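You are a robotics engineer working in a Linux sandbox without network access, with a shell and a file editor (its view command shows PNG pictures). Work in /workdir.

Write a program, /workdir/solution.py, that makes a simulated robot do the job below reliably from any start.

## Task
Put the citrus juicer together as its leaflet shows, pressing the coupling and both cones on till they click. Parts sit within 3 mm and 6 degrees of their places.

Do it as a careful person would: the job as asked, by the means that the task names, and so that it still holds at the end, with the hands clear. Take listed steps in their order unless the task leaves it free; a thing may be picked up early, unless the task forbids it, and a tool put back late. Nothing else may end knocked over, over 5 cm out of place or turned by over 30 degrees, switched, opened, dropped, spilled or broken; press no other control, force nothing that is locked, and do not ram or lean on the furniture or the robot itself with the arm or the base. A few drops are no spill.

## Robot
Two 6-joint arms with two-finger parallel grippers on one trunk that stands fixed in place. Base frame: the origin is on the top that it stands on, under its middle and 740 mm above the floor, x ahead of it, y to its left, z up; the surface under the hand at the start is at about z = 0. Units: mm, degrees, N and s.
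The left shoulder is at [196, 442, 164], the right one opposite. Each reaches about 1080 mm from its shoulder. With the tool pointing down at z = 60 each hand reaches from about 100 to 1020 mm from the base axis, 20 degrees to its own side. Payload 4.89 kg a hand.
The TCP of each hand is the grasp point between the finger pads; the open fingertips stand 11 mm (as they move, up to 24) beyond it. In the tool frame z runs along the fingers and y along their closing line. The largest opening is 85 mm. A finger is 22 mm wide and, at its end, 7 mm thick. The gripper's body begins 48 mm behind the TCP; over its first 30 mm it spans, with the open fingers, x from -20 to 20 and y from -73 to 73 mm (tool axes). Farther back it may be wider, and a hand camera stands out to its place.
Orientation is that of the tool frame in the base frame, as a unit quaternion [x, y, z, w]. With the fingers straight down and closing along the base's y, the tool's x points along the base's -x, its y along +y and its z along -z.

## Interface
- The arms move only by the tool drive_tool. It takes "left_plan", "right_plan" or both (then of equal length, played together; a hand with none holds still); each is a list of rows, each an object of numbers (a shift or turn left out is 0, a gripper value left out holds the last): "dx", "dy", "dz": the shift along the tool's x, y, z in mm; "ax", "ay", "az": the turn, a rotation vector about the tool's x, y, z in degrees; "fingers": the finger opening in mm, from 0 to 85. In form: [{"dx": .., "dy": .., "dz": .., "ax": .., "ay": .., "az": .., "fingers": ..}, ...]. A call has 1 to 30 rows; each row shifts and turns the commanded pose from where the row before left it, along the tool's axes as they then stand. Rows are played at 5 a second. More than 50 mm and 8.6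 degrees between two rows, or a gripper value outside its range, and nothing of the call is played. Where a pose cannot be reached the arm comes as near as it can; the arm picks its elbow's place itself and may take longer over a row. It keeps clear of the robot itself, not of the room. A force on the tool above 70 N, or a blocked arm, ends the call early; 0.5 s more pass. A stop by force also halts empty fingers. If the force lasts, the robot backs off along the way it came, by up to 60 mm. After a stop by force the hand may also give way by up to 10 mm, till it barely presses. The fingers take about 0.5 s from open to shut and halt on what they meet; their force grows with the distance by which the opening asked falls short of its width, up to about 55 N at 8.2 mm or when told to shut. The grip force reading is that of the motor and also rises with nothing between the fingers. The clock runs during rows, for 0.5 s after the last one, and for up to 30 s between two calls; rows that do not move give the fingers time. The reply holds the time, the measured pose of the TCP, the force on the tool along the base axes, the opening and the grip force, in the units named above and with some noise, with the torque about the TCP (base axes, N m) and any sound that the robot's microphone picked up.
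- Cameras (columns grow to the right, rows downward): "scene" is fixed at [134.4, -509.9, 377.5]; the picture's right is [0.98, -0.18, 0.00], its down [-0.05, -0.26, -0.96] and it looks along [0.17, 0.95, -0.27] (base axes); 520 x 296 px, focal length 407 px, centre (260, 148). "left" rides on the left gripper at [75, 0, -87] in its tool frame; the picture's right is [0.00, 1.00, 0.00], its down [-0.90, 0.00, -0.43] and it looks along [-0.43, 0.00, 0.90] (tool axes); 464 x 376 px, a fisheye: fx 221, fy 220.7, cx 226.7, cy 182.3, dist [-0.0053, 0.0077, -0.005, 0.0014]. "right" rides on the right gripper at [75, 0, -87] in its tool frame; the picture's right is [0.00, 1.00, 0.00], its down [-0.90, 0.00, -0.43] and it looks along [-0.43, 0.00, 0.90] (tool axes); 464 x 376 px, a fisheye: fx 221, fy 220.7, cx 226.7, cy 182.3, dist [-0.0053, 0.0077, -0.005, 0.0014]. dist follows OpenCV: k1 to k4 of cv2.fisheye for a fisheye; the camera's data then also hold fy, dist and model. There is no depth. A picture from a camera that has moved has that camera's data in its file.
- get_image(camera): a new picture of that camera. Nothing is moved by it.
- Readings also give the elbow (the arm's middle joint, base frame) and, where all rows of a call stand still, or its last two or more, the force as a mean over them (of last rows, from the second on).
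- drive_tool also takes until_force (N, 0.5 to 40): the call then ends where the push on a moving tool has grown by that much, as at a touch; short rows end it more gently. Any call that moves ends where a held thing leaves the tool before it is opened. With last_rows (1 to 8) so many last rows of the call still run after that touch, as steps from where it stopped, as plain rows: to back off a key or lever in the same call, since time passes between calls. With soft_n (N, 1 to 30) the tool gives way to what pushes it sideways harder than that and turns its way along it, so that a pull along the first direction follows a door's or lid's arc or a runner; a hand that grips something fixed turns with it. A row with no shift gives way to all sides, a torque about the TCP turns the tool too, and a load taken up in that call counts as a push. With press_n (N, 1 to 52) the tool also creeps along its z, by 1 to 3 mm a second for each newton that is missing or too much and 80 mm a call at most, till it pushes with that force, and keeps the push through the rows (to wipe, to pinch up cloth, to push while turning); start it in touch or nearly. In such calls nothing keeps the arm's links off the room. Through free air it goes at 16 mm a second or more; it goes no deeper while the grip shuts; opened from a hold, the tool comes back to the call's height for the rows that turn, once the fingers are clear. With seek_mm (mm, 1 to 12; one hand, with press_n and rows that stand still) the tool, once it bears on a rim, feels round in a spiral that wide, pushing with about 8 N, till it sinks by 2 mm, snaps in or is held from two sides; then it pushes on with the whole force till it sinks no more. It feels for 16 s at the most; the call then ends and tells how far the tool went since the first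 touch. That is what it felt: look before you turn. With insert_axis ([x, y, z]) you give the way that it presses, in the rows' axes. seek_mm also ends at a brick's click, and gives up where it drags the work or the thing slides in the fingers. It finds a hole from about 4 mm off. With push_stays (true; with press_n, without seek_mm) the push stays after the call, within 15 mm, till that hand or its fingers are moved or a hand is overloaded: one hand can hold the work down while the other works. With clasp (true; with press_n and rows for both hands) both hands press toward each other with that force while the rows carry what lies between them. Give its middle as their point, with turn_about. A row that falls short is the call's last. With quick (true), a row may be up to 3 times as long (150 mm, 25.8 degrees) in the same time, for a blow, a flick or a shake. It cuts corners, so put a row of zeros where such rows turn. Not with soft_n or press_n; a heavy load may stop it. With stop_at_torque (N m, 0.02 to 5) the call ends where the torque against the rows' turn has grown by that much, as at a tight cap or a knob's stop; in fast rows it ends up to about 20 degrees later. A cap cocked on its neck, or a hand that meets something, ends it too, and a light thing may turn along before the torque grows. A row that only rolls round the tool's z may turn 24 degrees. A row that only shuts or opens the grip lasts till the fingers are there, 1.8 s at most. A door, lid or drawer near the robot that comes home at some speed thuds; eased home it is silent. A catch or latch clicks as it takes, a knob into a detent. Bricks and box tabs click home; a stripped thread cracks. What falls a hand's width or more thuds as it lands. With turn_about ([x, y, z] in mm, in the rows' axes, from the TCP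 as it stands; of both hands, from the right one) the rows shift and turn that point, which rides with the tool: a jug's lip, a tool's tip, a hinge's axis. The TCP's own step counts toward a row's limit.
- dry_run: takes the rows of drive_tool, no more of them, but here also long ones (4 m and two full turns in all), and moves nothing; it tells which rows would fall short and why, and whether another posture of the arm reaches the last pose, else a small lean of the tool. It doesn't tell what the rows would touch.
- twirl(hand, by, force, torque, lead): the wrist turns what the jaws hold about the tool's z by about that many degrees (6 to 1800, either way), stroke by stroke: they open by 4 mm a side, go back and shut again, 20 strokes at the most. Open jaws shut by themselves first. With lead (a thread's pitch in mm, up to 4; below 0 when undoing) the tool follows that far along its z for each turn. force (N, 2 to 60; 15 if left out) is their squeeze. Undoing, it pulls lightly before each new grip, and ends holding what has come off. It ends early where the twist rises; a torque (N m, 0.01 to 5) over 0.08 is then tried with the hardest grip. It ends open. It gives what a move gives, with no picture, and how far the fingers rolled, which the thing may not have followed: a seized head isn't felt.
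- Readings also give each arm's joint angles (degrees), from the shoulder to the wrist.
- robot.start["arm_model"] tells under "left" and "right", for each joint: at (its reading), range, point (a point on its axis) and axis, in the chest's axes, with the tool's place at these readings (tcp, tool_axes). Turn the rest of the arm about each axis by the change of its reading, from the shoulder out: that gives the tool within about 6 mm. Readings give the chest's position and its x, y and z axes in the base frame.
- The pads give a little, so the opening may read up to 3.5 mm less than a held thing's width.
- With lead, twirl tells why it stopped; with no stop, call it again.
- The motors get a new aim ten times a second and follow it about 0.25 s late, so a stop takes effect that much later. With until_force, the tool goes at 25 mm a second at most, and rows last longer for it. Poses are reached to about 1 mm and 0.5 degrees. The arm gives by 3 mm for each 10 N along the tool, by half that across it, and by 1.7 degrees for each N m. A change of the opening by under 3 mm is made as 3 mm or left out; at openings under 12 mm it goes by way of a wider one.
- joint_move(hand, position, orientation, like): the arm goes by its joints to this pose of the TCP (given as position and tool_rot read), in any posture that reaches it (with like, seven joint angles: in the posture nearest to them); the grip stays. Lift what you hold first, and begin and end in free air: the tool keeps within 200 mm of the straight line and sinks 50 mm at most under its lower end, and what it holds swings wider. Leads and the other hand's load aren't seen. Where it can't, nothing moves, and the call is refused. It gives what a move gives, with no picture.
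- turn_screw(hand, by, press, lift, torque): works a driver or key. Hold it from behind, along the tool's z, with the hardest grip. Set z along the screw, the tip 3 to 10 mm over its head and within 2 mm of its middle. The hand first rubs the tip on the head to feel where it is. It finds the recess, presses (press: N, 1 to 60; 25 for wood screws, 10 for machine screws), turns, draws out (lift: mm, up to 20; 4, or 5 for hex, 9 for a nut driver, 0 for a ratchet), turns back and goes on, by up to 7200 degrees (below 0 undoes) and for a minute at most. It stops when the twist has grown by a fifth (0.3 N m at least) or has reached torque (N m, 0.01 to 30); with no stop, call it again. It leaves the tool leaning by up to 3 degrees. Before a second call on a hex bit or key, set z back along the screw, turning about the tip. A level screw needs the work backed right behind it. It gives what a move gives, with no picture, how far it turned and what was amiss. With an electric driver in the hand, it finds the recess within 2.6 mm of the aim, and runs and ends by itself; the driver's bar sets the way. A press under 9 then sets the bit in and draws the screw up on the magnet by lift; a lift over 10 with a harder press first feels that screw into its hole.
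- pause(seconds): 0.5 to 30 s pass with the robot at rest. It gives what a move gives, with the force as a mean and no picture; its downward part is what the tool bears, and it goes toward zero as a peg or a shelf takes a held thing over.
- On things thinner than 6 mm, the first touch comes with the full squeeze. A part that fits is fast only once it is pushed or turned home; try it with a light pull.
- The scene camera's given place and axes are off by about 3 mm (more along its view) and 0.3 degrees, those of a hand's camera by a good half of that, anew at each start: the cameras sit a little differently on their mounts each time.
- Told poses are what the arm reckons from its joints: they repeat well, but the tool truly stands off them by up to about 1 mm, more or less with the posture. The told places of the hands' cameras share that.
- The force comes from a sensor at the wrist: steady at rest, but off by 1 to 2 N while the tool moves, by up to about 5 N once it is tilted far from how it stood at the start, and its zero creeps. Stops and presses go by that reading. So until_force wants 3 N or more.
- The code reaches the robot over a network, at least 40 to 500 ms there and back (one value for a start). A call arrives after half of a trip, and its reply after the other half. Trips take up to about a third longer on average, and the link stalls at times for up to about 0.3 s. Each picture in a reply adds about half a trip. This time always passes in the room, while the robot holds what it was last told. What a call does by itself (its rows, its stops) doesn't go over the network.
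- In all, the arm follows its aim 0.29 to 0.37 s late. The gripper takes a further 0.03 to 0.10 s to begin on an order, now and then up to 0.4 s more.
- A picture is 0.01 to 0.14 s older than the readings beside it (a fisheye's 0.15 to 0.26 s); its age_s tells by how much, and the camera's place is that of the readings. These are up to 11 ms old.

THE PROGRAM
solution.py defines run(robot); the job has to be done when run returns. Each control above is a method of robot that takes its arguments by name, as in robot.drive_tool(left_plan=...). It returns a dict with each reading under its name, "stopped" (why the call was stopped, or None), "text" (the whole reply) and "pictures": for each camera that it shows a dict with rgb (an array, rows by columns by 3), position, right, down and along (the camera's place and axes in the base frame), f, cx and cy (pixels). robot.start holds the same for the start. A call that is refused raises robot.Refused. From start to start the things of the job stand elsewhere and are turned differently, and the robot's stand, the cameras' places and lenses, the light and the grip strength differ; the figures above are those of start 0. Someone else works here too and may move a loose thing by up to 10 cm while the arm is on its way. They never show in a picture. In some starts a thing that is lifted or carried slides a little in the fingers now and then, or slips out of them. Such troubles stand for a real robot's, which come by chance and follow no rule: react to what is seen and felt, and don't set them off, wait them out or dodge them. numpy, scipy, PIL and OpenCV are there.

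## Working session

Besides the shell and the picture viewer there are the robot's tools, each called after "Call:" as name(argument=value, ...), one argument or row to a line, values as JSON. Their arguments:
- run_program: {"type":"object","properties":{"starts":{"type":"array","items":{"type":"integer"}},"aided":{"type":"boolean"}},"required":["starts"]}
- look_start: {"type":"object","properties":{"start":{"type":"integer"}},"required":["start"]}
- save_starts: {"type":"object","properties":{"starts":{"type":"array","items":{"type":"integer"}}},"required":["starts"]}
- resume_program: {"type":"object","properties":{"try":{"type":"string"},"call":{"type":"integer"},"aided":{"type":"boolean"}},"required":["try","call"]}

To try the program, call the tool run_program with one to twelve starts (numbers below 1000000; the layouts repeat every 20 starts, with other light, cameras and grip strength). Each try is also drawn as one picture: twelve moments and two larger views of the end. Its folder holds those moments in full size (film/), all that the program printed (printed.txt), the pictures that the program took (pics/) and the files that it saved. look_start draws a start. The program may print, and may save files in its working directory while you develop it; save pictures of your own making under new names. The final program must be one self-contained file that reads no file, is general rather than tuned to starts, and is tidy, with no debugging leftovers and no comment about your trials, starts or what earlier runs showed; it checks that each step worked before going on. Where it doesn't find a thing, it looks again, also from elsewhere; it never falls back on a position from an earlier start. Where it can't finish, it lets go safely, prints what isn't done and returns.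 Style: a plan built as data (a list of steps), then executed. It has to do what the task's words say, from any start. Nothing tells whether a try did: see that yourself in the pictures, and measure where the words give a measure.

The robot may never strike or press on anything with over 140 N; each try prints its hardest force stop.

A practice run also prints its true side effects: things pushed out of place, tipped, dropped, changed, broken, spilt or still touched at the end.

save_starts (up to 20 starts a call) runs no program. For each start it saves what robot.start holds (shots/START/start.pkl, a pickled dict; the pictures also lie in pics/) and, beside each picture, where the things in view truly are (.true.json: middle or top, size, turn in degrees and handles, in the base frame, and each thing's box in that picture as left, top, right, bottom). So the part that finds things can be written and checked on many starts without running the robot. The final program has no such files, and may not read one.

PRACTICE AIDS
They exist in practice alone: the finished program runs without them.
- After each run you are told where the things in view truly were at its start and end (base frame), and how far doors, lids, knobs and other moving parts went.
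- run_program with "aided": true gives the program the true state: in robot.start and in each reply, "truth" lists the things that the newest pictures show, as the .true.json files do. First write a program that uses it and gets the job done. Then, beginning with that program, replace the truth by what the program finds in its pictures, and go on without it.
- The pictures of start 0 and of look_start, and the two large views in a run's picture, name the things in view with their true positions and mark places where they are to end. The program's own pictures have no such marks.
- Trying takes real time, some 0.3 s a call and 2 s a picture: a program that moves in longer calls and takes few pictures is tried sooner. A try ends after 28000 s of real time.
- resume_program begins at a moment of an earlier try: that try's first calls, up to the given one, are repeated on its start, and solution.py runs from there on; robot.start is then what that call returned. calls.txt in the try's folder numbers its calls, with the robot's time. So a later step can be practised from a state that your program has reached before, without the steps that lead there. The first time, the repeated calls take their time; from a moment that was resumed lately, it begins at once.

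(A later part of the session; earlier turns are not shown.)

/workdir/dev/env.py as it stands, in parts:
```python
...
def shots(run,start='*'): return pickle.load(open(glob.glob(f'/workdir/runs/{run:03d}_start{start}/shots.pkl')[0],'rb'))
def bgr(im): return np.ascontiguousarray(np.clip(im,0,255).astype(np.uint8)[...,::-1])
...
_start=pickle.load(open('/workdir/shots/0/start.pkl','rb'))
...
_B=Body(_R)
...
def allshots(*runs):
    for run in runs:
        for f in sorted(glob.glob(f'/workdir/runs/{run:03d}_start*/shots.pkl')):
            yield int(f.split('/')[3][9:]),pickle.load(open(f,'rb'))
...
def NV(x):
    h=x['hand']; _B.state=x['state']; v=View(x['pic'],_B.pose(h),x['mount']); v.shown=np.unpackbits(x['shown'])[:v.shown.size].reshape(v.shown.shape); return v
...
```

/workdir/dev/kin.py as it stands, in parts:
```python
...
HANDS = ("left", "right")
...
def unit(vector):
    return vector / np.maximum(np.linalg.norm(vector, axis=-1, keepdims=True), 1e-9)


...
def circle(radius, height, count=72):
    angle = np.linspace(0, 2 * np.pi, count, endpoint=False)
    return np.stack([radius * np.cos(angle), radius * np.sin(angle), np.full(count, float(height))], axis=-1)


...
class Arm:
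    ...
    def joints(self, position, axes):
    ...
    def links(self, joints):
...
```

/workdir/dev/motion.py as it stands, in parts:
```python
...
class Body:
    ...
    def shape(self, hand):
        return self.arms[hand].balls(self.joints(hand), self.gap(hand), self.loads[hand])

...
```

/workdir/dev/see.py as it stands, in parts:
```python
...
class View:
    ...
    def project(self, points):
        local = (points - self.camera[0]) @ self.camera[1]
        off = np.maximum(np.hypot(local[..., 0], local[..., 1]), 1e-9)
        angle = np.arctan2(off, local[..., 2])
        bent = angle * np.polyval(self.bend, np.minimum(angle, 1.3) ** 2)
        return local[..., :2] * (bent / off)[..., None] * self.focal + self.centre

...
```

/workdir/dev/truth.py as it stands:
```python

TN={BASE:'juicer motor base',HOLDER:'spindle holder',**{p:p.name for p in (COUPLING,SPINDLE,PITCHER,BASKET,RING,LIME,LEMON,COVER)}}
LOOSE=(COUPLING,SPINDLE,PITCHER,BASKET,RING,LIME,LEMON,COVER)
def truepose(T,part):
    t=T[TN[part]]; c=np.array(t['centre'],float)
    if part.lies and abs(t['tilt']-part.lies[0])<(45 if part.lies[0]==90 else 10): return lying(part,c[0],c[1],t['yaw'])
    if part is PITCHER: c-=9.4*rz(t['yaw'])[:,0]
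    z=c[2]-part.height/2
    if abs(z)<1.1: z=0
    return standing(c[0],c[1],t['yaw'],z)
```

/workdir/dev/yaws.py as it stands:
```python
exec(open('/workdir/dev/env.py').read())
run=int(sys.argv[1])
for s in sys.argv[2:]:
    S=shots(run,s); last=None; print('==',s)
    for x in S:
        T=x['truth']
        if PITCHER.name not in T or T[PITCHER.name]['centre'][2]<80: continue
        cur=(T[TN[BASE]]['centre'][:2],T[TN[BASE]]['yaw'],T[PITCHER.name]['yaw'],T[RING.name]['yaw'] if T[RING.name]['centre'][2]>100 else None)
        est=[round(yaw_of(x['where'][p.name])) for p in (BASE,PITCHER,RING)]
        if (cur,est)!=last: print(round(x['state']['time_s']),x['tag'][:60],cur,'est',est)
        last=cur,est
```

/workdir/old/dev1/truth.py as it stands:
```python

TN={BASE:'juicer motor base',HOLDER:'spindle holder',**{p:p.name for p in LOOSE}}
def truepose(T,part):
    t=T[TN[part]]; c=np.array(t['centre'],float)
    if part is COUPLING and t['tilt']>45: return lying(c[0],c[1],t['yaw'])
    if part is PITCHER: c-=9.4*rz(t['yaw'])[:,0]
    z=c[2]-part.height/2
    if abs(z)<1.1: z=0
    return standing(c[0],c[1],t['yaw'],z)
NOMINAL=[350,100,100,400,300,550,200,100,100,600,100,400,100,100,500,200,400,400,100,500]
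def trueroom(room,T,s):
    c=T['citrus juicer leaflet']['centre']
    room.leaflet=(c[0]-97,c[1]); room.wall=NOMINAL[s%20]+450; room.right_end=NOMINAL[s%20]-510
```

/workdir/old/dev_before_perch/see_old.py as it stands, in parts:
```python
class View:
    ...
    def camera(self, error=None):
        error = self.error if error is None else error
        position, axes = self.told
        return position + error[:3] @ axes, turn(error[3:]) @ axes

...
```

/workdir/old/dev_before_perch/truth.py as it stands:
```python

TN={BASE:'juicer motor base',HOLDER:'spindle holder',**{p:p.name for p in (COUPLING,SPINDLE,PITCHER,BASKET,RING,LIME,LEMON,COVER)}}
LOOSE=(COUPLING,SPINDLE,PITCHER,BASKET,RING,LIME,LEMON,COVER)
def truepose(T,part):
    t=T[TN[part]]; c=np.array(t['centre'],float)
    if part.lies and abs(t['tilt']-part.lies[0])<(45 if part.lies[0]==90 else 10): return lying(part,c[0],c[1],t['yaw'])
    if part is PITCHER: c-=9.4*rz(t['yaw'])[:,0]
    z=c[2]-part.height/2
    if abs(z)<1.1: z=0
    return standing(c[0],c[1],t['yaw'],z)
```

```bash
cd /workdir && python3 dev/lg.py 32 220 40 137 f | cut -c1-220 | awk '!/NOROUTE right \[62/' | awk '!/NO ROOM/' | head -90; cat dev/lg.py; cat dev/aid.py | head -120
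```

```text
===== 220
46 read_coupling [0.63, 0.38, 0.56] T at [382.6 395.1 11. ] yaw -76 lying ERR [-1.4 -0.9 0. ] yaw -0 tilt 91
46 choose right stage [307. 412. 11.] lean 0 w 22
49 grip r 36 -> 35.7 [481.4 -286.6 571.2] [0. 0.4 0.2]
62 track coupling T 0.75 at [383.8 395.5 11. ] yaw -75 lying ERR [-0.2 -0.5 0. ] yaw 1 tilt 91
66 track coupling T 0.73 at [383.5 395.8 11. ] yaw -75 lying ERR [-0.5 -0.2 0. ] yaw 1 tilt 91
72 grip r 0 -> 22.1 [383.4 394.9 26.9] [0. 0.3 0.5]
74 set_down coupling
74 heard thud
74 STOPPED stopped in row 12 (right hand): the held thing left the tool
74 Trying again: the right arm didn't get through.
77 put_back coupling
79 grip r 0 -> 0.0 [342.4 412.9 136.8] [0.1 0. 0. ]
80 grip r 30 -> 30.0 [342.4 412.9 136.7] [0.1 0.1 -0.2]
82 retrieve coupling
82 search coupling
86 inspect NO VANTAGE
98 inspect NO VANTAGE
98 inspect NO VANTAGE
98 find_perched coupling F [0.73] 0 at [341.5 412.9 121. ] yaw -6 lying ERR [-42.5 16.9 110. ] yaw 70 tilt 91 z-axis [0.99 -0.1 -0. ] TRUE [384.0, 396.0, 11.0] 91
98 inspect NO VANTAGE
98 inspect NO VANTAGE
98 inspect NO VANTAGE
98 inspect NO VANTAGE
98 inspect NO VANTAGE
98 inspect NO VANTAGE
98 inspect NO VANTAGE
98 inspect NO VANTAGE
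98 inspect NO VANTAGE
98 inspect NO VANTAGE
98 inspect NO VANTAGE
98 Trying again: the coupling isn't to be seen.
98 retrieve coupling
98 search coupling
98 inspect NO VANTAGE
136 inspect NO VANTAGE
136 inspect NO VANTAGE
136 find_perched coupling F [0.73] 0 at [341.5 412.9 121. ] yaw -6 lying ERR [-42.5 16.9 110. ] yaw 70 tilt 91 z-axis [0.99 -0.1 -0. ] TRUE [384.0, 396.0, 11.0] 91
136 inspect NO VANTAGE
136 inspect NO VANTAGE
136 inspect NO VANTAGE
136 inspect NO VANTAGE
136 inspect NO VANTAGE
136 inspect NO VANTAGE
136 inspect NO VANTAGE
136 inspect NO VANTAGE
136 inspect NO VANTAGE
136 inspect NO VANTAGE
136 inspect NO VANTAGE
136 Trying again: the coupling isn't to be seen.
136 retrieve coupling
136 search coupling
136 inspect NO VANTAGE
136 inspect NO VANTAGE
136 inspect NO VANTAGE
136 find_perched coupling F [0.73] 0 at [341.5 412.9 121. ] yaw -6 lying ERR [-42.5 16.9 110. ] yaw 70 tilt 91 z-axis [0.99 -0.1 -0. ] TRUE [384.0, 396.0, 11.0] 91
136 inspect NO VANTAGE
136 inspect NO VANTAGE
136 inspect NO VANTAGE
136 inspect NO VANTAGE
136 inspect NO VANTAGE
136 inspect NO VANTAGE
136 inspect NO VANTAGE
136 inspect NO VANTAGE
136 inspect NO VANTAGE
136 inspect NO VANTAGE
136 inspect NO VANTAGE
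136 Trying again: the coupling isn't to be seen.
136 retrieve coupling
136 search coupling
136 inspect NO VANTAGE
136 inspect NO VANTAGE
136 inspect NO VANTAGE
136 find_perched coupling F [0.73] 0 at [341.5 412.9 121. ] yaw -6 lying ERR [-42.5 16.9 110. ] yaw 70 tilt 91 z-axis [0.99 -0.1 -0. ] TRUE [384.0, 396.0, 11.0] 91
136 inspect NO VANTAGE
136 inspect NO VANTAGE
136 inspect NO VANTAGE
136 inspect NO VANTAGE
136 inspect NO VANTAGE
136 inspect NO VANTAGE
136 inspect NO VANTAGE
136 inspect NO VANTAGE
136 inspect NO VANTAGE
136 inspect NO VANTAGE
136 inspect NO VANTAGE
136 Trying again: the coupling isn't to be seen.
136 retrieve coupling
136 search coupling
136 inspect NO VANTAGE
136 inspect NO VANTAGE
import sys,re,glob
run=int(sys.argv[1]); t0=float(sys.argv[3]) if len(sys.argv)>3 else 0; t1=float(sys.argv[4]) if len(sys.argv)>4 else 1e9
opts=sys.argv[5:]; dots='.' in opts; full=dots or 'f' in opts
for s in sys.argv[2].split(','):
    print('=====',s); last=None; t=0; out=[]
    for l in open(glob.glob(f'/workdir/runs/{run:03d}_start{s}/log.txt')[0]):
        l=l.rstrip(); m=re.match(r' *(\d+) +(.*)',l); body=m.group(2) if m else l
        if m: t=int(m.group(1))
        if not t0<=t<=t1: continue
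        if body.startswith(('look ','orient ','calibrate')) or (body.startswith('. [') and not dots): continue
        if body.startswith('find') and t<45 and 'True' in body: continue
        if body==last: continue
        last=body
        for a,b in (('drive ',''),('juice ',''),('pulp control ',''),('pulp ',''),('motor ',''),('spindle holder','holder'),('dust ',''),(' cone',''),('np.float64',''),(' tilt 0',''),('True','T'),('False','F'),('; the commanded pose is now the measured one','')): body=body.replace(a,b)
        body=re.sub(r'\[ ','[',re.sub(r' +',' ',body)).strip()
        if full: print(t,body[:170]); continue
        w=body.split()
        if w[0] in('pick','insert','push','check_seat','survey','grip','make_room'): continue
        if w[0]=='track' and ' T ' in body:
            e=re.search(r'ERR \[(.*?)\]',body); sc=float(re.search(r' T (\S+)',body).group(1))
            if not e or np_ok(e) if False else (not e or max(abs(float(x)) for x in e.group(1).split())<2.2): continue
        if w[0]=='read_coupling' and ' T ' in body: continue
        if w[0]=='choose':
            body=' '.join([w[1][0]]+w[2:-2]).replace('seat lean ','L').replace('lean ','L')
            if out and out[-1]==body: continue
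        if w[0]=='NOROUTE': 
            if out and out[-1]=='NOROUTE': continue
            body='NOROUTE'
        if w[0]=='sink': body='s'+w[2]
        if w[0]=='fit': body='\n%d %s:'%(t,w[1].upper())
        if w[0] in('Trying','STOPPED','TROUBLE'): body='\n   %d %s'%(t,body)
        out.append(body[:150])
    if not full: print(' | '.join(out))


# ---------------- development logging (not part of the final program)
import pickle,sys,traceback,time as _time
class Dev(Job):
    def __init__(s,robot):
        super().__init__(robot); s.T={}; s.shots=[]; s.seen=set(); s.truth(robot.start); s.depth=0; s.stack=[]
    def say(s,*a): print('%4.0f'%s.state['time_s'],' '*s.depth,*a)
    def truth(s,r):
        s.seen={t['name'] for t in r.get('truth') or []}
        for t in r.get('truth') or []: s.T[t['name']]=t
    def listen(s,r):
        if r.get('heard'): s.say('heard',r['heard'])
        if r.get('stopped') and 'as much as was asked' not in r['stopped']: s.say('STOPPED',r['stopped'][:170])
        if r.get('pictures'): s.truth(r)
        return super().listen(r)
    def look(s,h):
        v=super().look(h)
        s.shots.append(dict(tag=' '.join(s.stack),hand=h,pic=s.latest[h][0],mount=s.mounts[h],shown=np.packbits(v.shown),truth=dict(s.T),seen=s.seen,fitted=[p.name for p in s.fitted],
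            where={p.name:q for p,q in s.where.items()},held=s.held and (s.held[1].name,s.held[2].tools),state={k:v for k,v in s.state.items() if k not in('pictures','truth','text')}))
        s.say('look',len(s.shots)-1,h[0],v.camera[0].round())
        return v
    def err(s,part):
        q=s.where.get(part)
        if q is None: return ''
        m=middle_of(part,q); out='at %s yaw %.0f%s'%(m.round(1),yaw_of(q),' lying' if is_lying(q) else '')
        if TN[part] in s.seen:
            t=truepose(s.T,part); d=m-middle_of(part,t); a=wrap(yaw_of(q)-yaw_of(t))
            out+=' ERR %s yaw %.0f tilt %s'%(d.round(1),a,s.T[TN[part]]['tilt'])
        return out
    def follow(s,h,poses,fingers=None,**o):
        r=super().follow(h,poses,fingers,**o)
        if s.stack and s.stack[-1].split(':')[0] in('push','tap_about','wiggle','sink'): s.say('.',s.pose(h)[0].round(1),s.force(h),s.gap(h))
        return r
    def grip(s,h,g):
        super().grip(h,g); s.say('grip',h[0],g,'->',s.gap(h),s.pose(h)[0].round(1),s.force(h))
    def route(s,h,*a):
        r=super().route(h,*a)
        if r is None: s.say('NOROUTE',h,np.round(a[0]),np.round(a[1]),s.margins(h,[a[0],a[1]],s.gap(h),s.loads[h]).round().tolist(),'other',s.joints(s.other(h)))
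        return r
    def in_reach(s,*a):
        r=super().in_reach(*a)
        if not r: s.say('OUT OF REACH')
        return r
    def choose(s,part):
        c=super().choose(part); t=compose(s.where[part],c.grasp.tools)
        s.say('choose',c.hand,'seat' if c.to_seat else 'stage %s'%c.goal[0].round(),'lean %.0f'%math.degrees(math.acos(min(1,-t[1][2,2]))),'w',c.grasp.width); return c
def _wrap(name,after=None):
    f=getattr(Job,name)
    def g(s,*a,**k):
        part=next((x for x in a if isinstance(x,Part)),None) or (s.held and name in('insert','put_back','set_down') and s.held.part) or None
        if not after: s.say(name,part.name if part else '')
        s.stack.append(name+(':'+part.name.split()[-2 if part in (LIME,LEMON) else -1] if part else '')); s.depth+=1
        try: r=f(s,*a,**k)
        finally: s.stack.pop(); s.depth-=1
        if after: s.say(name,part.name if part else '',after(s,part,r,a))
        return r
    setattr(Dev,name,g)
for n in 'fit gather pick insert press_home put_back set_down retrieve search check_seat push wiggle tap_about examine align straighten'.split(): _wrap(n)
_scores=[]
_fit=fit
def fit(*a,**k):
    r=_fit(*a,**k); _scores.append(round(float(r[1]),2)); return r
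_rf=refine_freely
Dev.free=0
def refine_freely(*a):
    r=_rf(*a); Dev.free=round(max(Dev.free,float(r[1])),2); return r
_fp=Job.find_perched
def _fp2(s,part): Dev.free=0; return _fp(s,part)
Job.find_perched=_fp2
_wrap('track',lambda s,p,r,a:f'{r} {_scores[-1]} '+s.err(p))
_wrap('find',lambda s,p,r,a:f'{r} '+s.err(p))
_wrap('find_perched',lambda s,p,r,a:f'{r} {_scores[-1:]} {s.free} '+s.err(p)+' z-axis %s'%s.where[p][1][:,2].round(2)+' TRUE %s %s'%(s.T[TN[p]]['centre'],s.T[TN[p]]['tilt']))
_wrap('orient_anew',lambda s,p,r,a:s.err(p))
_wrap('orient',lambda s,p,r,a:f'{r} '+s.err(p))
_wrap('read_coupling',lambda s,p,r,a:f'{_scores[-3:]} {COUPLING in s.oriented} '+s.err(COUPLING))
_wrap('calibrate',lambda s,p,r,a:f'{_scores[-1]} {s.mounts[a[0]].round(1)}')
_wrap('slide',lambda s,p,r,a:'%.1f'%r)
_wrap('sink',lambda s,p,r,a:'short %.1f'%r)
_wrap('inspect',lambda s,p,r,a:'' if r else 'NO VANTAGE')
_wrap('survey',lambda s,p,r,a:f'wall {s.room.wall} leaflet {s.room.leaflet}')
_wrap('make_room',lambda s,p,r,a:'' if r else 'NO ROOM')
_say=Dev.say
Dev.say=lambda s,*a:None if a[0] in('make_room','inspect') and not a[-1] else _say(s,*a)
def devrun(robot,body):
    out=sys.stdout; sys.stdout=open('log.txt','w',buffering=1); np.set_printoptions(suppress=True,linewidth=200)
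    job=Dev(robot); t0=_time.process_time()
    try: body(job); print('DONE')
    except Trouble as e: print('TROUBLE',e)
    except Exception: print(traceback.format_exc())
    finally:
        print('cpu %.0f'%(_time.process_time()-t0)); pickle.dump(job.shots,open('shots.pkl','wb')); sys.stdout=out
def whole(job):
    try:
        for _,step,*a in PLAN: getattr(job,step.__name__)(*a)
    finally: job.stand_clear()
```

```bash
cd /workdir && cat dev/exp_twist.py; python3 dev/lg.py 32 225 150 2000 f | grep -E "align|orient_anew|straighten|twist|Trying|fit |check_seat" | cut -c1-200; python3 dev/yaws.py 32 225
```

```text
def body(job):
    seed=int(job.robot.start['pictures']['scene']['rgb'].astype(int).sum()); rng=np.random.default_rng(seed)
    try:
        for words,step,*a in PLAN:
            if step.__name__=='align' and rng.random()<0.7:
                part=a[0]; known={p:job.where[p] for p in (PITCHER,RING)}
                ang=rng.choice([-1,1])*rng.choice([6,10,15,24]); target=yaw_of(job.where[part])+ang
                job.twist=lambda p:wrap(target-yaw_of(job.where[p]))
                try: job.straighten(part); job.say('TWISTED',part.name,ang)
                except Trouble as e: job.say('Trying (twist)',e)
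                del job.twist
                for p in known: job.note(p,known[p])
            getattr(job,step.__name__)(*a)
    finally: job.stand_clear()
def run(robot): devrun(robot,body)
164 check_seat coupling
173 fit spindle
236 check_seat spindle
240 fit pitcher
282 check_seat pitcher
288 straighten pitcher
304 align pitcher
345 orient_anew pitcher at [370.7 541.2 92. ] yaw -6 ERR [0.1 0.8 0. ] yaw -10
345 fit basket
389 check_seat basket
394 straighten pitcher
405 align pitcher
429 orient_anew pitcher at [370.7 541.2 92. ] yaw 4 ERR [0.1 1.8 0. ] yaw -0
554 orient_anew base at [370. 538.6 37. ] yaw -7 ERR [-1. -0.4 -0. ] yaw -2
554 straighten pitcher
582 orient_anew pitcher at [370.7 541.2 92. ] yaw -4 ERR [0.1 2.3 0. ] yaw 1
582 fit ring
679 check_seat ring
685 align ring
689 orient_anew ring at [371.6 539.5 120.5] yaw -4 ERR [-0.4 0.5 -0.5] yaw -0
689 fit lime
748 check_seat lime
756 fit lemon
837 check_seat lemon
842 straighten pitcher
858 align pitcher
894 orient_anew pitcher at [370.7 541.2 92. ] yaw -4 ERR [0.1 0.7 0. ] yaw -7
894 straighten ring
916 align ring
920 orient_anew ring at [371.2 539.9 120.5] yaw 2 ERR [0.2 -0.1 -0.5] yaw -1
943 orient_anew pitcher at [370.7 541.2 92. ] yaw 4 ERR [0.1 0.7 -0. ] yaw 1
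943 fit cover
982 check_seat cover
== 225
265 fit:pitcher insert:pitcher inspect ([371.0, 539.0], -5.0, -6.0, None) est [-7, -22, 138]
288 fit:pitcher check_seat:pitcher inspect ([371.0, 539.0], -5.0, -6.0, None) est [-7, -7, 138]
295 straighten:pitcher ([371.0, 539.0], -5.0, -6.0, None) est [-7, -6, 138]
313 align:pitcher orient_anew:pitcher orient:pitcher inspect ([371.0, 539.0], -5.0, 4.0, None) est [-7, -6, 138]
320 align:pitcher orient_anew:pitcher orient:pitcher inspect ([371.0, 539.0], -5.0, 4.0, None) est [-7, -162, 138]
327 align:pitcher orient_anew:pitcher orient:pitcher inspect ([371.0, 539.0], -5.0, 4.0, None) est [-7, 4, 138]
339 align:pitcher orient_anew:pitcher orient:pitcher inspect ([371.0, 539.0], -5.0, 4.0, None) est [-7, 3, 138]
350 fit:basket pick:basket ([371.0, 539.0], -5.0, 4.0, None) est [-7, -6, 138]
413 align:pitcher orient_anew:pitcher orient:pitcher inspect ([371.0, 539.0], -5.0, 4.0, None) est [-7, 5, 138]
429 align:pitcher orient_anew:pitcher orient:pitcher inspect ([371.0, 539.0], -5.0, 4.0, None) est [-7, 6, 138]
439 align:pitcher orient_anew:base orient:base inspect ([371.0, 539.0], -5.0, 4.0, None) est [-7, 4, 138]
514 align:pitcher orient_anew:base orient:base inspect ([371.0, 539.0], -5.0, 4.0, None) est [13, 4, 138]
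559 align:pitcher straighten:pitcher ([371.0, 539.0], -5.0, 4.0, None) est [-7, 4, 138]
572 align:pitcher orient_anew:pitcher orient:pitcher inspect ([371.0, 539.0], -5.0, -5.0, None) est [-7, -7, 138]
577 align:pitcher orient_anew:pitcher orient:pitcher inspect ([371.0, 539.0], -5.0, -5.0, None) est [-7, -5, 138]
601 fit:ring pick:ring ([371.0, 539.0], -5.0, -5.0, None) est [-7, -4, 138]
647 fit:ring pick:ring ([371.0, 539.0], -5.0, -5.0, None) est [-7, -4, 0]
664 fit:ring insert:ring inspect ([371.0, 539.0], -5.0, -5.0, -4.0) est [-7, -4, 0]
685 fit:ring check_seat:ring inspect ([371.0, 539.0], -5.0, -5.0, -4.0) est [-7, -4, -4]
689 align:ring orient_anew:ring orient:ring inspect ([371.0, 539.0], -5.0, -5.0, -4.0) est [-7, -4, -5]
698 fit:lime pick:lime ([371.0, 539.0], -5.0, -5.0, -4.0) est [-7, -4, -4]
842 fit:lemon check_seat:lemon inspect ([371.0, 539.0], -5.0, -5.0, -5.0) est [-7, -4, -4]
863 align:pitcher orient_anew:pitcher orient:pitcher inspect ([371.0, 539.0], -5.0, 3.0, 3.0) est [-7, -4, -4]
869 align:pitcher orient_anew:pitcher orient:pitcher inspect ([371.0, 539.0], -5.0, 3.0, 3.0) est [-7, 3, -4]
872 align:pitcher orient_anew:pitcher orient:pitcher inspect ([371.0, 539.0], -5.0, 3.0, 3.0) est [-7, -133, -4]
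878 align:pitcher orient_anew:pitcher orient:pitcher inspect ([371.0, 539.0], -5.0, 3.0, 3.0) est [-7, 3, -4]
907 straighten:ring ([371.0, 539.0], -5.0, 3.0, 3.0) est [-7, -4, -4]
925 align:ring orient_anew:pitcher orient:pitcher inspect ([371.0, 539.0], -5.0, 3.0, 3.0) est [-7, -4, 2]
930 align:ring orient_anew:pitcher orient:pitcher inspect ([371.0, 539.0], -5.0, 3.0, 3.0) est [-7, 3, 2]
943 align:ring orient_anew:pitcher orient:pitcher inspect ([371.0, 539.0], -5.0, 3.0, 3.0) est [-7, 4, 2]
```

```bash
cd /workdir && python3 dev/lg.py 32 231 270 420 f | cut -c1-200
```

```text
===== 231
278 push
283 sink short 9.7
283 push
298 heard snap
302 grip r 30 -> 30.4 [170.1 260.7 93.7] [0.1 0.8 2.6]
304 check_seat coupling
316 track coupling T 0.72 at [169.2 275.6 77. ] yaw -90 ERR [0.2 -0.4 0. ] yaw -20
316 fit spindle
316 pick spindle
320 read_coupling [0.72, 0.57, 0.36] T at [169.2 275.6 77. ] yaw -70 ERR [0.2 -0.4 0. ] yaw -0
320 choose left seat lean 40 w 13
322 grip l 27 -> 26.8 [170.9 246. 123.2] [0. -1.4 0.8]
326 track holder T 0.75 at [177.6 477.4 9. ] yaw 108 ERR [0.6 -0.6 0. ] yaw -180
326 STOPPED stopped in row 2 (left hand): the arm was blocked (upper arm on something outside)
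326 Trying again: the left arm didn't get through.
328 pick spindle
328 choose left seat lean 40 w 13
328 STOPPED stopped in row 2 (left hand): the arm was blocked (upper arm on something outside)
328 Trying again: the left arm didn't get through.
330 pick spindle
330 choose left seat lean 40 w 13
337 track holder T 0.64 at [176.3 478.4 9. ] yaw 108 ERR [-0.7 0.4 0. ] yaw -180
337 STOPPED stopped in row 2 (left hand): the arm was blocked (upper arm on something outside)
337 Trying again: the left arm didn't get through.
339 pick spindle
339 choose left seat lean 40 w 13
339 STOPPED stopped in row 2 (left hand): the arm was blocked (upper arm on something outside)
339 Trying again: the left arm didn't get through.
340 pick spindle
340 choose right seat lean 40 w 13
342 grip r 27 -> 27.6 [481.4 -282.5 576.6] [0.5 1.2 0.7]
357 track holder T 0.77 at [177. 478.4 9. ] yaw 108 ERR [-0. 0.4 0. ] yaw -180
361 track spindle T 0.74 at [177.3 478.2 31. ] yaw 109 ERR [0.3 0.2 0. ] yaw -179
367 grip r 0 -> 12.7 [183.7 474.9 50.8] [0.1 0. 2.7]
370 insert spindle
374 track base T 0.59 at [171. 274.7 37. ] yaw 166 ERR [0. 0.7 -0. ] yaw -1
386 push
391 wiggle
397 sink short 0.7
398 grip r 21 -> 21.2 [177.9 271.1 123.3] [0.4 0.3 2. ]
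400 check_seat spindle
404 track base T 0.75 at [170.5 274.1 37. ] yaw 166 ERR [-0.5 0.1 -0. ] yaw -1
404 fit pitcher
404 pick pitcher
404 choose right seat lean 0 w 30
406 grip r 44 -> 44.5 [242. 281.1 145.5] [1. 0. 1.]
410 track pitcher T 0.46 at [529.8 31.6 30. ] yaw 0 ERR [0.2 0.6 0. ] yaw 0
414 track pitcher T 0.49 at [529.8 31.1 30. ] yaw 0 ERR [0.2 0.1 0. ] yaw 0
419 grip r 0 -> 30.0 [529.5 31.2 45. ] [0.4 0.5 0.3]
```

```bash
cd /workdir && python3 dev/lg.py 32 237 560 760 f | cut -c1-200 | head -90
```

```text
===== 237
569 track base F 0.0 at [407.2 390.8 37. ] yaw 44 ERR [-0.8 -0.2 -0. ] yaw -1
579 track basket T 0.44 at [408.6 390.9 119. ] yaw 0 ERR [0.6 -0.1 0. ] yaw 74
579 orient_anew base at [407.2 390.8 37. ] yaw 46 ERR [-0.8 -0.2 -0. ] yaw 1
579 straighten pitcher
594 track pitcher T 0.44 at [408.9 389.1 92. ] yaw 40 ERR [1. -1.7 0. ] yaw -1
611 track pitcher T 0.54 at [408.9 389.1 92. ] yaw 43 ERR [0.6 -2.3 0. ] yaw -1
616 track pitcher T 0.36 at [408.9 389.1 92. ] yaw 43 ERR [0.6 -2.3 0. ] yaw -1
623 track pitcher T 0.57 at [408.9 389.1 92. ] yaw 44 ERR [0.6 -2.3 0. ] yaw 0
623 orient_anew pitcher at [408.9 389.1 92. ] yaw 44 ERR [0.6 -2.3 0. ] yaw 0
623 fit ring
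623 pick ring
623 choose left seat lean 0 w 6
625 grip l 20 -> 19.5 [544.2 361. 148. ] [-0.3 0. -0.1]
630 track ring T 0.89 at [265.3 115.3 11.5] yaw -163 ERR [0.3 -0.7 0. ] yaw 0
635 track ring T 0.89 at [265.4 115.6 11.5] yaw -163 ERR [0.4 -0.4 0. ] yaw 0
641 grip l 0 -> 6.1 [229.2 104.1 38.8] [0. 0.1 0.9]
645 insert ring
645 heard thud
645 STOPPED stopped in row 11 (left hand): the held thing left the tool
645 Trying again: the left arm didn't get through.
648 put_back ring
650 grip l 0 -> 0.0 [319.5 204.6 177.9] [0.3 -0.3 -0.2]
651 grip l 14 -> 14.1 [319.5 204.6 178. ] [0.1 -0.2 -0.1]
653 retrieve ring
653 search ring
658 find ring T at [318.6 213.7 11.5] yaw -109 ERR [0.6 -0.3 0. ] yaw 0
658 examine ring
680 find ring T at [318.3 214.3 11.5] yaw -109 ERR [0.3 0.3 0. ] yaw -0
680 pick ring
680 choose left seat lean 0 w 6
685 grip l 20 -> 20.0 [324.1 219.3 96.6] [0. -0.4 0. ]
691 track ring T 0.9 at [318.3 214.1 11.5] yaw -109 ERR [0.3 0.1 0. ] yaw -0
695 track ring T 0.88 at [318.3 214.3 11.5] yaw -109 ERR [0.3 0.3 -0. ] yaw -0
702 grip l 0 -> 6.1 [305.8 178.2 39.3] [0.3 -0.1 0.9]
705 insert ring
705 STOPPED stopped in row 19 (left hand): the held thing left the tool
705 Trying again: the left arm didn't get through.
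711 put_back ring
712 grip l 0 -> 0.0 [358.8 393.9 215.7] [0.5 -0.8 0.2]
714 grip l 14 -> 14.1 [358.8 393.9 215.7] [0.3 -0.3 0.3]
716 retrieve ring
716 search ring
740 find_perched ring F [0.05] 0.29 at [321.7 386.5 187.8] yaw 11 ERR [92.7 74.5 184.8] yaw -133 tilt 166 z-axis [-0.01 0. 1. ] TRUE [229.0, 312.0, 3.0] 166
748 find ring T at [228.3 311.3 3. ] yaw 133 lying ERR [-0.7 -0.7 0. ] yaw -11 tilt 166
748 examine ring
```

```bash
cd /workdir && ls runs/032_start231; cat runs/032_start231/printed.txt | head; grep -n "" runs/032_start231/calls.txt | sed -n '150,185p' | cut -c1-200; python3 dev/lg.py 32 231 0 275 | cut -c1-1500; cat dev/env.py
```

```text
calls.txt
film
film.png
log.txt
pics
printed.txt
shots.pkl
solution.py
150:150 269.3 s pause
151:151 269.4 s get_image
152:152 269.6 s dry_run
153:153 270.8 s drive_tool
154:154 273.2 s drive_tool
155:155 274.4 s pause
156:156 275.3 s drive_tool
157:157 276.4 s drive_tool
158:158 278.1 s drive_tool
159:159 279.0 s drive_tool
160:160 280.0 s drive_tool
161:161 280.9 s drive_tool
162:162 281.8 s drive_tool
163:163 283.0 s drive_tool
164:164 283.9 s drive_tool
165:165 284.9 s drive_tool
166:166 285.8 s drive_tool
167:167 286.7 s drive_tool
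168:168 287.6 s drive_tool
169:169 288.6 s drive_tool
170:170 289.6 s drive_tool
171:171 290.5 s drive_tool
172:172 291.4 s drive_tool
173:173 292.4 s drive_tool
174:174 293.3 s drive_tool
175:175 294.2 s drive_tool
176:176 295.2 s drive_tool
177:177 296.1 s drive_tool
178:178 297.0 s drive_tool
179:179 297.9 s drive_tool
180:180 298.9 s drive_tool
181:181 300.6 s drive_tool
182:182 302.1 s drive_tool
183:183 303.7 s drive_tool
184:184 304.0 s dry_run
185:185 309.7 s drive_tool
===== 231
gather | track base F -0.06 at [206. 318.6 37. ] yaw 83 ERR [37. 42.6 -0. ] yaw -81 | track base F 0.0 at [206. 318.6 37. ] yaw 83 ERR [37. 42.6 -0. ] yaw -81 | find base T at [167.8 275.8 37. ] yaw 0 ERR [-1.2 -0.2 -0. ] yaw -164 | l stage [530. 30. 0.] L0 | set_down pitcher | l stage [320. 330. 0.] L30 | set_down cover | 
178 COUPLING: | l stage [215. 150. 11.] L0 | set_down coupling | r L45
import sys,pickle,glob,json,time
sys.path.insert(0,'/workdir/dev')
from sheet import *
for f in ('kin','motion','parts','plan','see','eyes','job'): exec(open(f'/workdir/dev/{f}.py').read())
def shots(run,start='*'): return pickle.load(open(glob.glob(f'/workdir/runs/{run:03d}_start{start}/shots.pkl')[0],'rb'))
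def bgr(im): return np.ascontiguousarray(np.clip(im,0,255).astype(np.uint8)[...,::-1])
def survey(s):
    f=[g for g in glob.glob(f'/workdir/runs/*_start{s}/shots.pkl') if 9<=int(g.split('/')[3][:3])<=11][0]
    return pickle.load(open(f,'rb'))
_start=pickle.load(open('/workdir/shots/0/start.pkl','rb'))
class _R: start=_start
_B=Body(_R)
MOUNT=np.array([75.,0,-87])
np.set_printoptions(suppress=True,linewidth=170)
def mkview(sh,err=np.zeros(3),fingers=True):
    h=sh['hand']; _B.state=sh['state']
    v=View(sh['pic'],_B.pose(h),MOUNT+err)
    if fingers:
        for b in finger_bodies(_B.gap(h)): v.hide(placed(v.tool,b))
        balls=joined(_B.shape(h)[:5]+_B.shape(_B.other(h))+[(MAST[None,:,:3],MAST[:,3])])
        v.hide_balls(balls[0][0],balls[1])
    return v
def draw(v,looks,pose,c=None,w=100,px=300,gain=1.0):
    c=pose[0] if c is None else c
    d=unit(c-v.camera[0]); u=unit(v.camera[1][:,0]-d*(v.camera[1][:,0]@d)); t=np.cross(d,u); D=np.linalg.norm(c-v.camera[0])
    g=(np.indices((px,px))[::-1]+.5)*w/px-w/2
    pix=v.project(c+g[0][...,None]*u+g[1][...,None]*t)
    im=bgr(v.sample(v.rgb,pix)*gain); im[v.sample(v.shown,pix)==0,0]=200
    for body,tint in looks:
        P=placed(pose,outline((v.camera[0]-pose[0])@pose[1],body))-v.camera[0]
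        for p in np.stack([P@u,P@t],-1)/(P@d)[:,None]*D*px/w+px/2-.5: cv2.circle(im,tuple(np.round(p*16).astype(int)),10,(255,0,255),-1,cv2.LINE_AA,4)
    return im
exec(open('/workdir/dev/truth.py').read())
def allshots(*runs):
    for run in runs:
        for f in sorted(glob.glob(f'/workdir/runs/{run:03d}_start*/shots.pkl')):
            yield int(f.split('/')[3][9:]),pickle.load(open(f,'rb'))
def stretch(im,lo=1,hi=60):
    a,b=np.percentile(im,[lo,hi]); return np.clip((im-a)/(b-a+1e-6)*255,0,255).astype(np.uint8)
PARTS={p.name:p for p in TN}
def calib(S):
    out={}
    for h in HANDS:
        V=[mkview(x,fingers=False) for x in S if x['tag']=='survey' and x['hand']==h][:1]
        p,sc=fit(V,PADS,V[0].tool,np.c_[np.diag([6,6,7]),np.zeros((3,3))]); out[h]=-compose(inverse(V[0].tool),p)[0]
    return out
def dataset(*runs):
    for run in runs:
        try: C=pickle.load(open(f'/tmp/calib{run}.pkl','rb'))
        except Exception: C={}
        for s,S in allshots(run):
            if s not in C: C[s]=calib(S); pickle.dump(C,open(f'/tmp/calib{run}.pkl','wb'))
            for x in S: x['err']=C[s][x['hand']]; x['start']=s; x['run']=run
            yield s,S
def V(x): return mkview(x,x['err'])
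def slides(pose,r): return np.c_[r*pose[1][:2],np.zeros((2,3))]

def NV(x):
    h=x['hand']; _B.state=x['state']; v=View(x['pic'],_B.pose(h),x['mount']); v.shown=np.unpackbits(x['shown'])[:v.shown.size].reshape(v.shown.shape); return v
is_upright=lambda p:p[1][2,2]>0.9
```

```bash
cd /workdir && cat > /tmp/b1.py <<'E'
exec(open('/workdir/dev/env.py').read())
S=shots(32,231)
print(_start['arm_model']['left']['point'][0], _start['chest position'])
for i,x in enumerate(S):
    t=x['state']['time_s']
    if 315<t<345:
        h=x['hand']; print(i,t,h,x['state'][h+'_joint angles'],x['state'][h+'_position'],x['state'][h+'_elbow'],x['state']['chest position'])
        _B.state=x['state']
        for k,(a,b,r,n) in enumerate(_B.arms[h].links(_B.joints(h))): print('  ',k,a.round(),b.round(),r)
        print({k:(v['centre'],v['size']) for k,v in x['truth'].items()})
E
python3 /tmp/b1.py; grep -n "wall" runs/032_start231/log.txt
```

```text
[60.0, 420.0, 0.0] [0.0, 0.1, 164.0]
23 316.4 left [32.3, -27.3, 0.0, 138.3, 94.6, 101.1, -33.4] [182.8, 239.4, 145.5] [-109.0, 517.9, 541.9] [0.0, -0.0, 163.9]
   0 [[ 60. 420.  24.]] [[ 60. 420. 184.]] 62
   1 [[ 28. 369. 164.]] [[-24. 287. 164.]] 60
   2 [[-38. 319. 221.]] [[-162.  397.  504.]] 52
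   3 [[-115.  507.  542.]] [[-183.  400.  542.]] 58
   4 [[-62. 489. 521.]] [[201. 323. 401.]] 41
   5 [[212. 340. 401.]] [[137. 221. 401.]] 42
   6 [[125. 221. 404.]] [[222. 159. 370.]] 42
   7 [[217. 158. 392.]] [[204. 189. 298.]] 42
{'juicer motor base': ([169.0, 276.0, 37.0], [116.0, 116.0, 74.0]), 'drive spindle': ([177.0, 478.0, 31.0], [13.0, 13.0, 54.0]), 'juice pitcher': ([539.0, 31.0, 30.0], [159.0, 116.0, 60.0]), 'pulp basket': ([388.0, 187.0, 13.0], [125.0, 125.0, 26.0]), 'pulp control ring': ([99.0, 160.0, 12.0], [90.0, 90.0, 23.0]), 'dust cover': ([319.0, 331.0, 32.0], [116.0, 116.0, 64.0]), 'drive coupling': ([169.0, 276.0, 77.0], [22.0, 22.0, 30.0]), 'lime cone': ([437.0, 402.0, 17.0], [44.0, 44.0, 34.0]), 'lemon cone': ([345.0, 443.0, 23.0], [56.0, 56.0, 46.0]), 'spindle holder': ([177.0, 478.0, 9.0], [56.0, 44.0, 18.0]), 'brass thumb nut': ([276.0, -125.0, 8.0], [24.0, 24.0, 16.0]), 'glass vase': ([311.0, -255.0, 50.0], [46.0, 46.0, 100.0]), 'stand post': ([226.0, -253.0, 51.0], [20.0, 20.0, 92.0]), 'citrus juicer leaflet': ([590.0, 400.0, 133.0], [420.0, 193.0, 265.0]), 'post holder': ([226.0, -225.0, 10.0], [100.0, 40.0, 20.0])}
24 320.1 left [44.0, -25.6, 0.0, 142.8, 101.6, 110.8, -52.0] [170.9, 246.0, 123.2] [-77.0, 543.1, 547.2] [0.0, -0.0, 163.9]
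   0 [[ 60. 420.  24.]] [[ 60. 420. 184.]] 62
   1 [[ 18. 377. 164.]] [[-50. 306. 164.]] 60
   2 [[-56. 340. 221.]] [[-155.  436.  509.]] 52
   3 [[-86. 533. 547.]] [[-174.  442.  547.]] 58
   4 [[-39. 506. 520.]] [[174. 300. 368.]] 41
   5 [[188. 315. 368.]] [[ 90. 214. 368.]] 42
   6 [[ 79. 216. 371.]] [[162. 135. 339.]] 42
   7 [[154. 134. 359.]] [[160. 177. 269.]] 42
{'juicer motor base': ([169.0, 276.0, 37.0], [116.0, 116.0, 74.0]), 'drive spindle': ([177.0, 478.0, 31.0], [13.0, 13.0, 54.0]), 'juice pitcher': ([539.0, 31.0, 30.0], [159.0, 116.0, 60.0]), 'pulp basket': ([388.0, 187.0, 13.0], [125.0, 125.0, 26.0]), 'pulp control ring': ([99.0, 160.0, 12.0], [90.0, 90.0, 23.0]), 'dust cover': ([319.0, 331.0, 32.0], [116.0, 116.0, 64.0]), 'drive coupling': ([169.0, 276.0, 77.0], [22.0, 22.0, 30.0]), 'lime cone': ([437.0, 402.0, 17.0], [44.0, 44.0, 34.0]), 'lemon cone': ([345.0, 443.0, 23.0], [56.0, 56.0, 46.0]), 'spindle holder': ([177.0, 478.0, 9.0], [56.0, 44.0, 18.0]), 'brass thumb nut': ([276.0, -125.0, 8.0], [24.0, 24.0, 16.0]), 'glass vase': ([311.0, -255.0, 50.0], [46.0, 46.0, 100.0]), 'stand post': ([226.0, -253.0, 51.0], [20.0, 20.0, 92.0]), 'citrus juicer leaflet': ([590.0, 400.0, 133.0], [420.0, 193.0, 265.0]), 'post holder': ([226.0, -225.0, 10.0], [100.0, 40.0, 20.0])}
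25 326.1 left [-21.5, -24.6, 0.0, 143.0, 89.6, 118.9, -41.4] [209.4, 460.6, 130.6] [-102.2, 349.0, 551.0] [0.0, -0.0, 163.9]
   0 [[ 60. 420.  24.]] [[ 60. 420. 184.]] 62
   1 [[ 82. 364. 164.]] [[118. 273. 164.]] 60
   2 [[ 86. 282. 222.]] [[-38. 233. 512.]] 52
   3 [[-97. 337. 550.]] [[-51. 218. 550.]] 58
   4 [[-54. 368. 522.]] [[219. 475. 364.]] 41
   5 [[211. 494. 364.]] [[263. 363. 364.]] 42
   6 [[257. 354. 369.]] [[355. 392. 311.]] 42
   7 [[358. 383. 331.]] [[301. 413. 254.]] 42
{'juicer motor base': ([169.0, 276.0, 37.0], [116.0, 116.0, 74.0]), 'drive spindle': ([177.0, 478.0, 31.0], [13.0, 13.0, 54.0]), 'juice pitcher': ([539.0, 31.0, 30.0], [159.0, 116.0, 60.0]), 'pulp basket': ([388.0, 187.0, 13.0], [125.0, 125.0, 26.0]), 'pulp control ring': ([99.0, 160.0, 12.0], [90.0, 90.0, 23.0]), 'dust cover': ([319.0, 331.0, 32.0], [116.0, 116.0, 64.0]), 'drive coupling': ([169.0, 276.0, 77.0], [22.0, 22.0, 30.0]), 'lime cone': ([437.0, 402.0, 17.0], [44.0, 44.0, 34.0]), 'lemon cone': ([345.0, 443.0, 23.0], [56.0, 56.0, 46.0]), 'spindle holder': ([177.0, 478.0, 9.0], [56.0, 44.0, 18.0]), 'brass thumb nut': ([276.0, -125.0, 8.0], [24.0, 24.0, 16.0]), 'glass vase': ([311.0, -255.0, 50.0], [46.0, 46.0, 100.0]), 'stand post': ([226.0, -253.0, 51.0], [20.0, 20.0, 92.0]), 'citrus juicer leaflet': ([590.0, 400.0, 133.0], [420.0, 193.0, 265.0]), 'post holder': ([226.0, -225.0, 10.0], [100.0, 40.0, 20.0])}
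26 336.9 left [-22.0, -24.0, 0.0, 142.7, 89.4, 118.7, 139.1] [209.9, 461.1, 129.9] [-98.0, 348.9, 551.9] [0.0, -0.0, 163.9]
   0 [[ 60. 420.  24.]] [[ 60. 420. 184.]] 62
   1 [[ 82. 364. 164.]] [[119. 274. 164.]] 60
   2 [[ 88. 282. 222.]] [[-33. 234. 513.]] 52
   3 [[-93. 337. 552.]] [[-45. 219. 552.]] 58
   4 [[-50. 368. 524.]] [[221. 478. 364.]] 41
   5 [[214. 496. 364.]] [[266. 366. 364.]] 42
   6 [[261. 357. 369.]] [[358. 396. 310.]] 42
   7 [[361. 387. 330.]] [[303. 415. 254.]] 42
{'juicer motor base': ([170.0, 275.0, 37.0], [116.0, 116.0, 74.0]), 'drive spindle': ([177.0, 478.0, 31.0], [13.0, 13.0, 54.0]), 'juice pitcher': ([539.0, 31.0, 30.0], [159.0, 116.0, 60.0]), 'pulp basket': ([388.0, 187.0, 13.0], [125.0, 125.0, 26.0]), 'pulp control ring': ([99.0, 160.0, 12.0], [90.0, 90.0, 23.0]), 'dust cover': ([319.0, 331.0, 32.0], [116.0, 116.0, 64.0]), 'drive coupling': ([170.0, 275.0, 77.0], [22.0, 22.0, 30.0]), 'lime cone': ([437.0, 402.0, 17.0], [44.0, 44.0, 34.0]), 'lemon cone': ([345.0, 443.0, 23.0], [56.0, 56.0, 46.0]), 'spindle holder': ([177.0, 478.0, 9.0], [56.0, 44.0, 18.0]), 'brass thumb nut': ([276.0, -125.0, 8.0], [24.0, 24.0, 16.0]), 'glass vase': ([311.0, -255.0, 50.0], [46.0, 46.0, 100.0]), 'stand post': ([226.0, -253.0, 51.0], [20.0, 20.0, 92.0]), 'citrus juicer leaflet': ([590.0, 400.0, 133.0], [420.0, 193.0, 265.0]), 'post holder': ([226.0, -225.0, 10.0], [100.0, 40.0, 20.0])}
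19:  33  survey  wall 851.0 leaflet (np.float64(495.0), np.float64(398.0))
```

View /workdir/runs/032_start231/film.png

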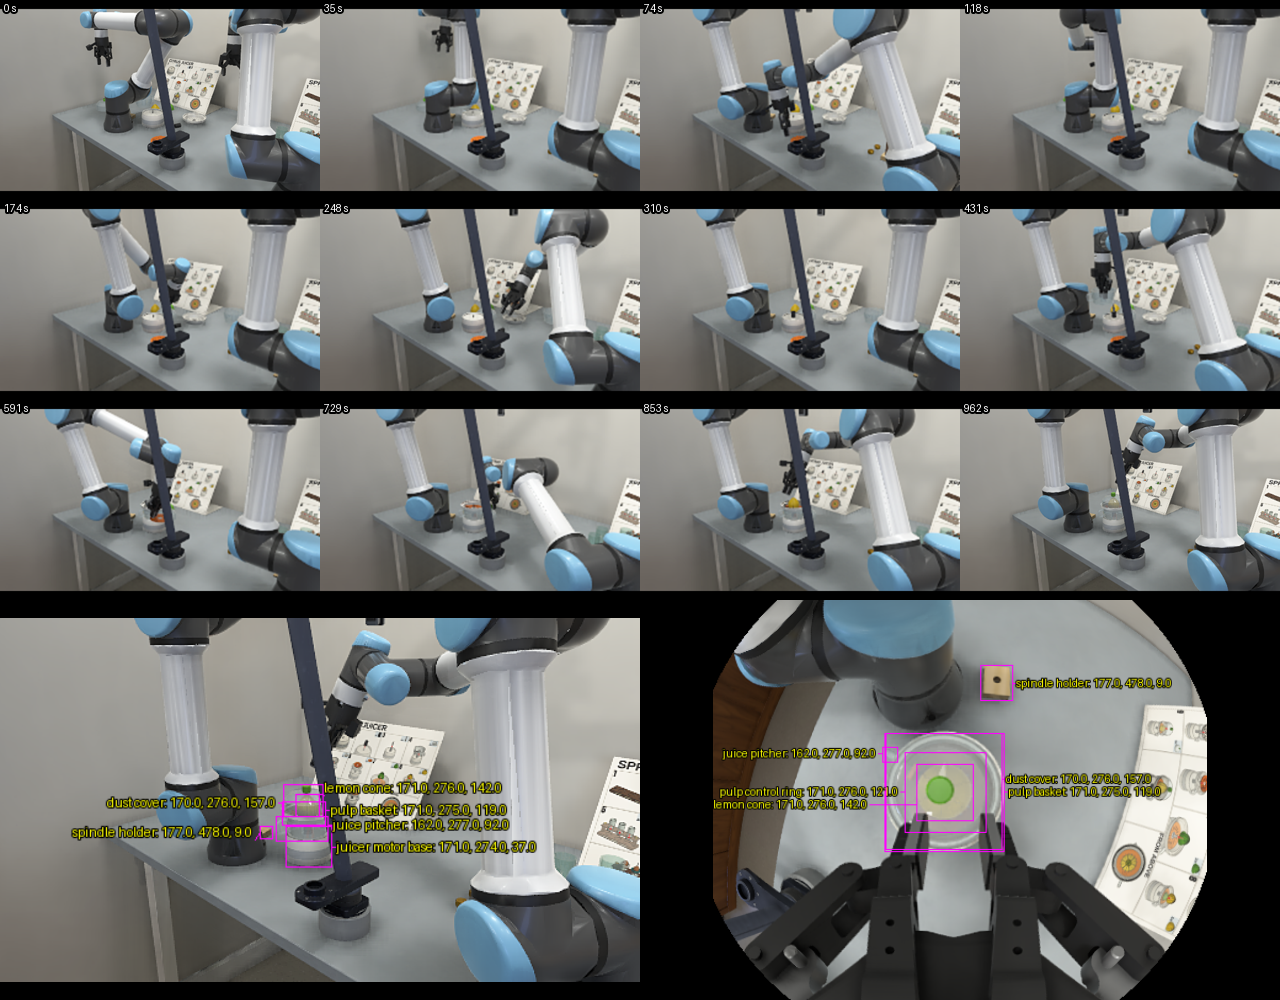

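```bash
cd /workdir && cat > /tmp/b2.py <<'E'
exec(open('/workdir/dev/env.py').read())
# hand-camera shots that show the left shoulder housing from the side
best=[]
for run in (32,31):
  for s,S in allshots(run):
    for i,x in enumerate(S):
        v=NV(x); _B.state=x['state']
        for h in HANDS:
            a,b,r,n=_B.arms[h].links(_B.joints(h))[1]; b=b[0]
            ray=b-v.camera[0]; d=np.linalg.norm(ray); c=unit(ray)@v.camera[1][:,2]
            inward=unit(b-_B.arms[h].root)
            if c>0.7 and d<420: best.append((abs(unit(ray)[2]),run,s,i,h,d,unit(ray)@inward))
best.sort()
for b in best[:12]: print(b)
ims=[]
for _,run,s,i,h,d,_ in best[:6]:
    x=shots(run,s)[i]; v=NV(x); _B.state=x['state']; im=cv2.resize(bgr(x['pic']['rgb']*1.3),None,fx=3,fy=3,interpolation=cv2.INTER_CUBIC)
    G=_B.shape(h)
    for g in G[:3]:
        for c,r in zip(g[0][0],g[1]):
            ray=c-v.camera[0]; D=np.linalg.norm(ray); rr=r*D/np.sqrt(max(D*D-r*r,1))
            P=v.project(c+circle(rr,0,40)[:,:2]@np.linalg.svd([ray])[2][1:])*3+1
            cv2.polylines(im,[P.round().astype(np.int32)],True,(255,0,255),1)
    c=(v.project(_B.arms[h].links(_B.joints(h))[1][1])[0]*3).astype(int)
    im=cv2.copyMakeBorder(im,300,300,300,300,0); ims.append(im[c[1]+50:c[1]+550,c[0]+50:c[0]+550])
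cv2.imwrite('v/a.png',np.vstack([np.hstack(ims[:3]),np.hstack(ims[3:])]))
E
python3 /tmp/b2.py
```

```text
(np.float64(0.08567113382920748), 31, 218, 106, 'left', np.float64(371.478903108303), np.float64(-0.5112730909564907))
(np.float64(0.08719353143304), 31, 218, 102, 'left', np.float64(371.30237582977327), np.float64(-0.5116669309056565))
(np.float64(0.08789270891496864), 31, 218, 110, 'left', np.float64(370.05918506111726), np.float64(-0.5184107628447269))
(np.float64(0.11356088444290113), 31, 212, 6, 'left', np.float64(393.14566663897443), np.float64(0.05910792886650987))
(np.float64(0.12355897973548154), 31, 211, 11, 'left', np.float64(400.4911879458132), np.float64(-0.31509452422690093))
(np.float64(0.13071652637129394), 31, 215, 12, 'left', np.float64(394.10800599821613), np.float64(0.12044109669487556))
(np.float64(0.1376307414134465), 31, 218, 88, 'left', np.float64(411.2566437208916), np.float64(0.09402650313043427))
(np.float64(0.14581117356448176), 32, 237, 71, 'left', np.float64(218.40930250808097), np.float64(0.12814573327477927))
(np.float64(0.16739238021839145), 31, 218, 78, 'left', np.float64(332.53609364271887), np.float64(-0.47435314937691037))
(np.float64(0.17194283744898795), 31, 218, 28, 'left', np.float64(403.61351428159134), np.float64(0.6306885095980466))
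(np.float64(0.22676176322756506), 31, 218, 98, 'left', np.float64(331.1200746032978), np.float64(-0.4424947372238143))
(np.float64(0.24298578371806084), 31, 209, 9, 'left', np.float64(222.6680331686141), np.float64(0.04094020802693163))
```

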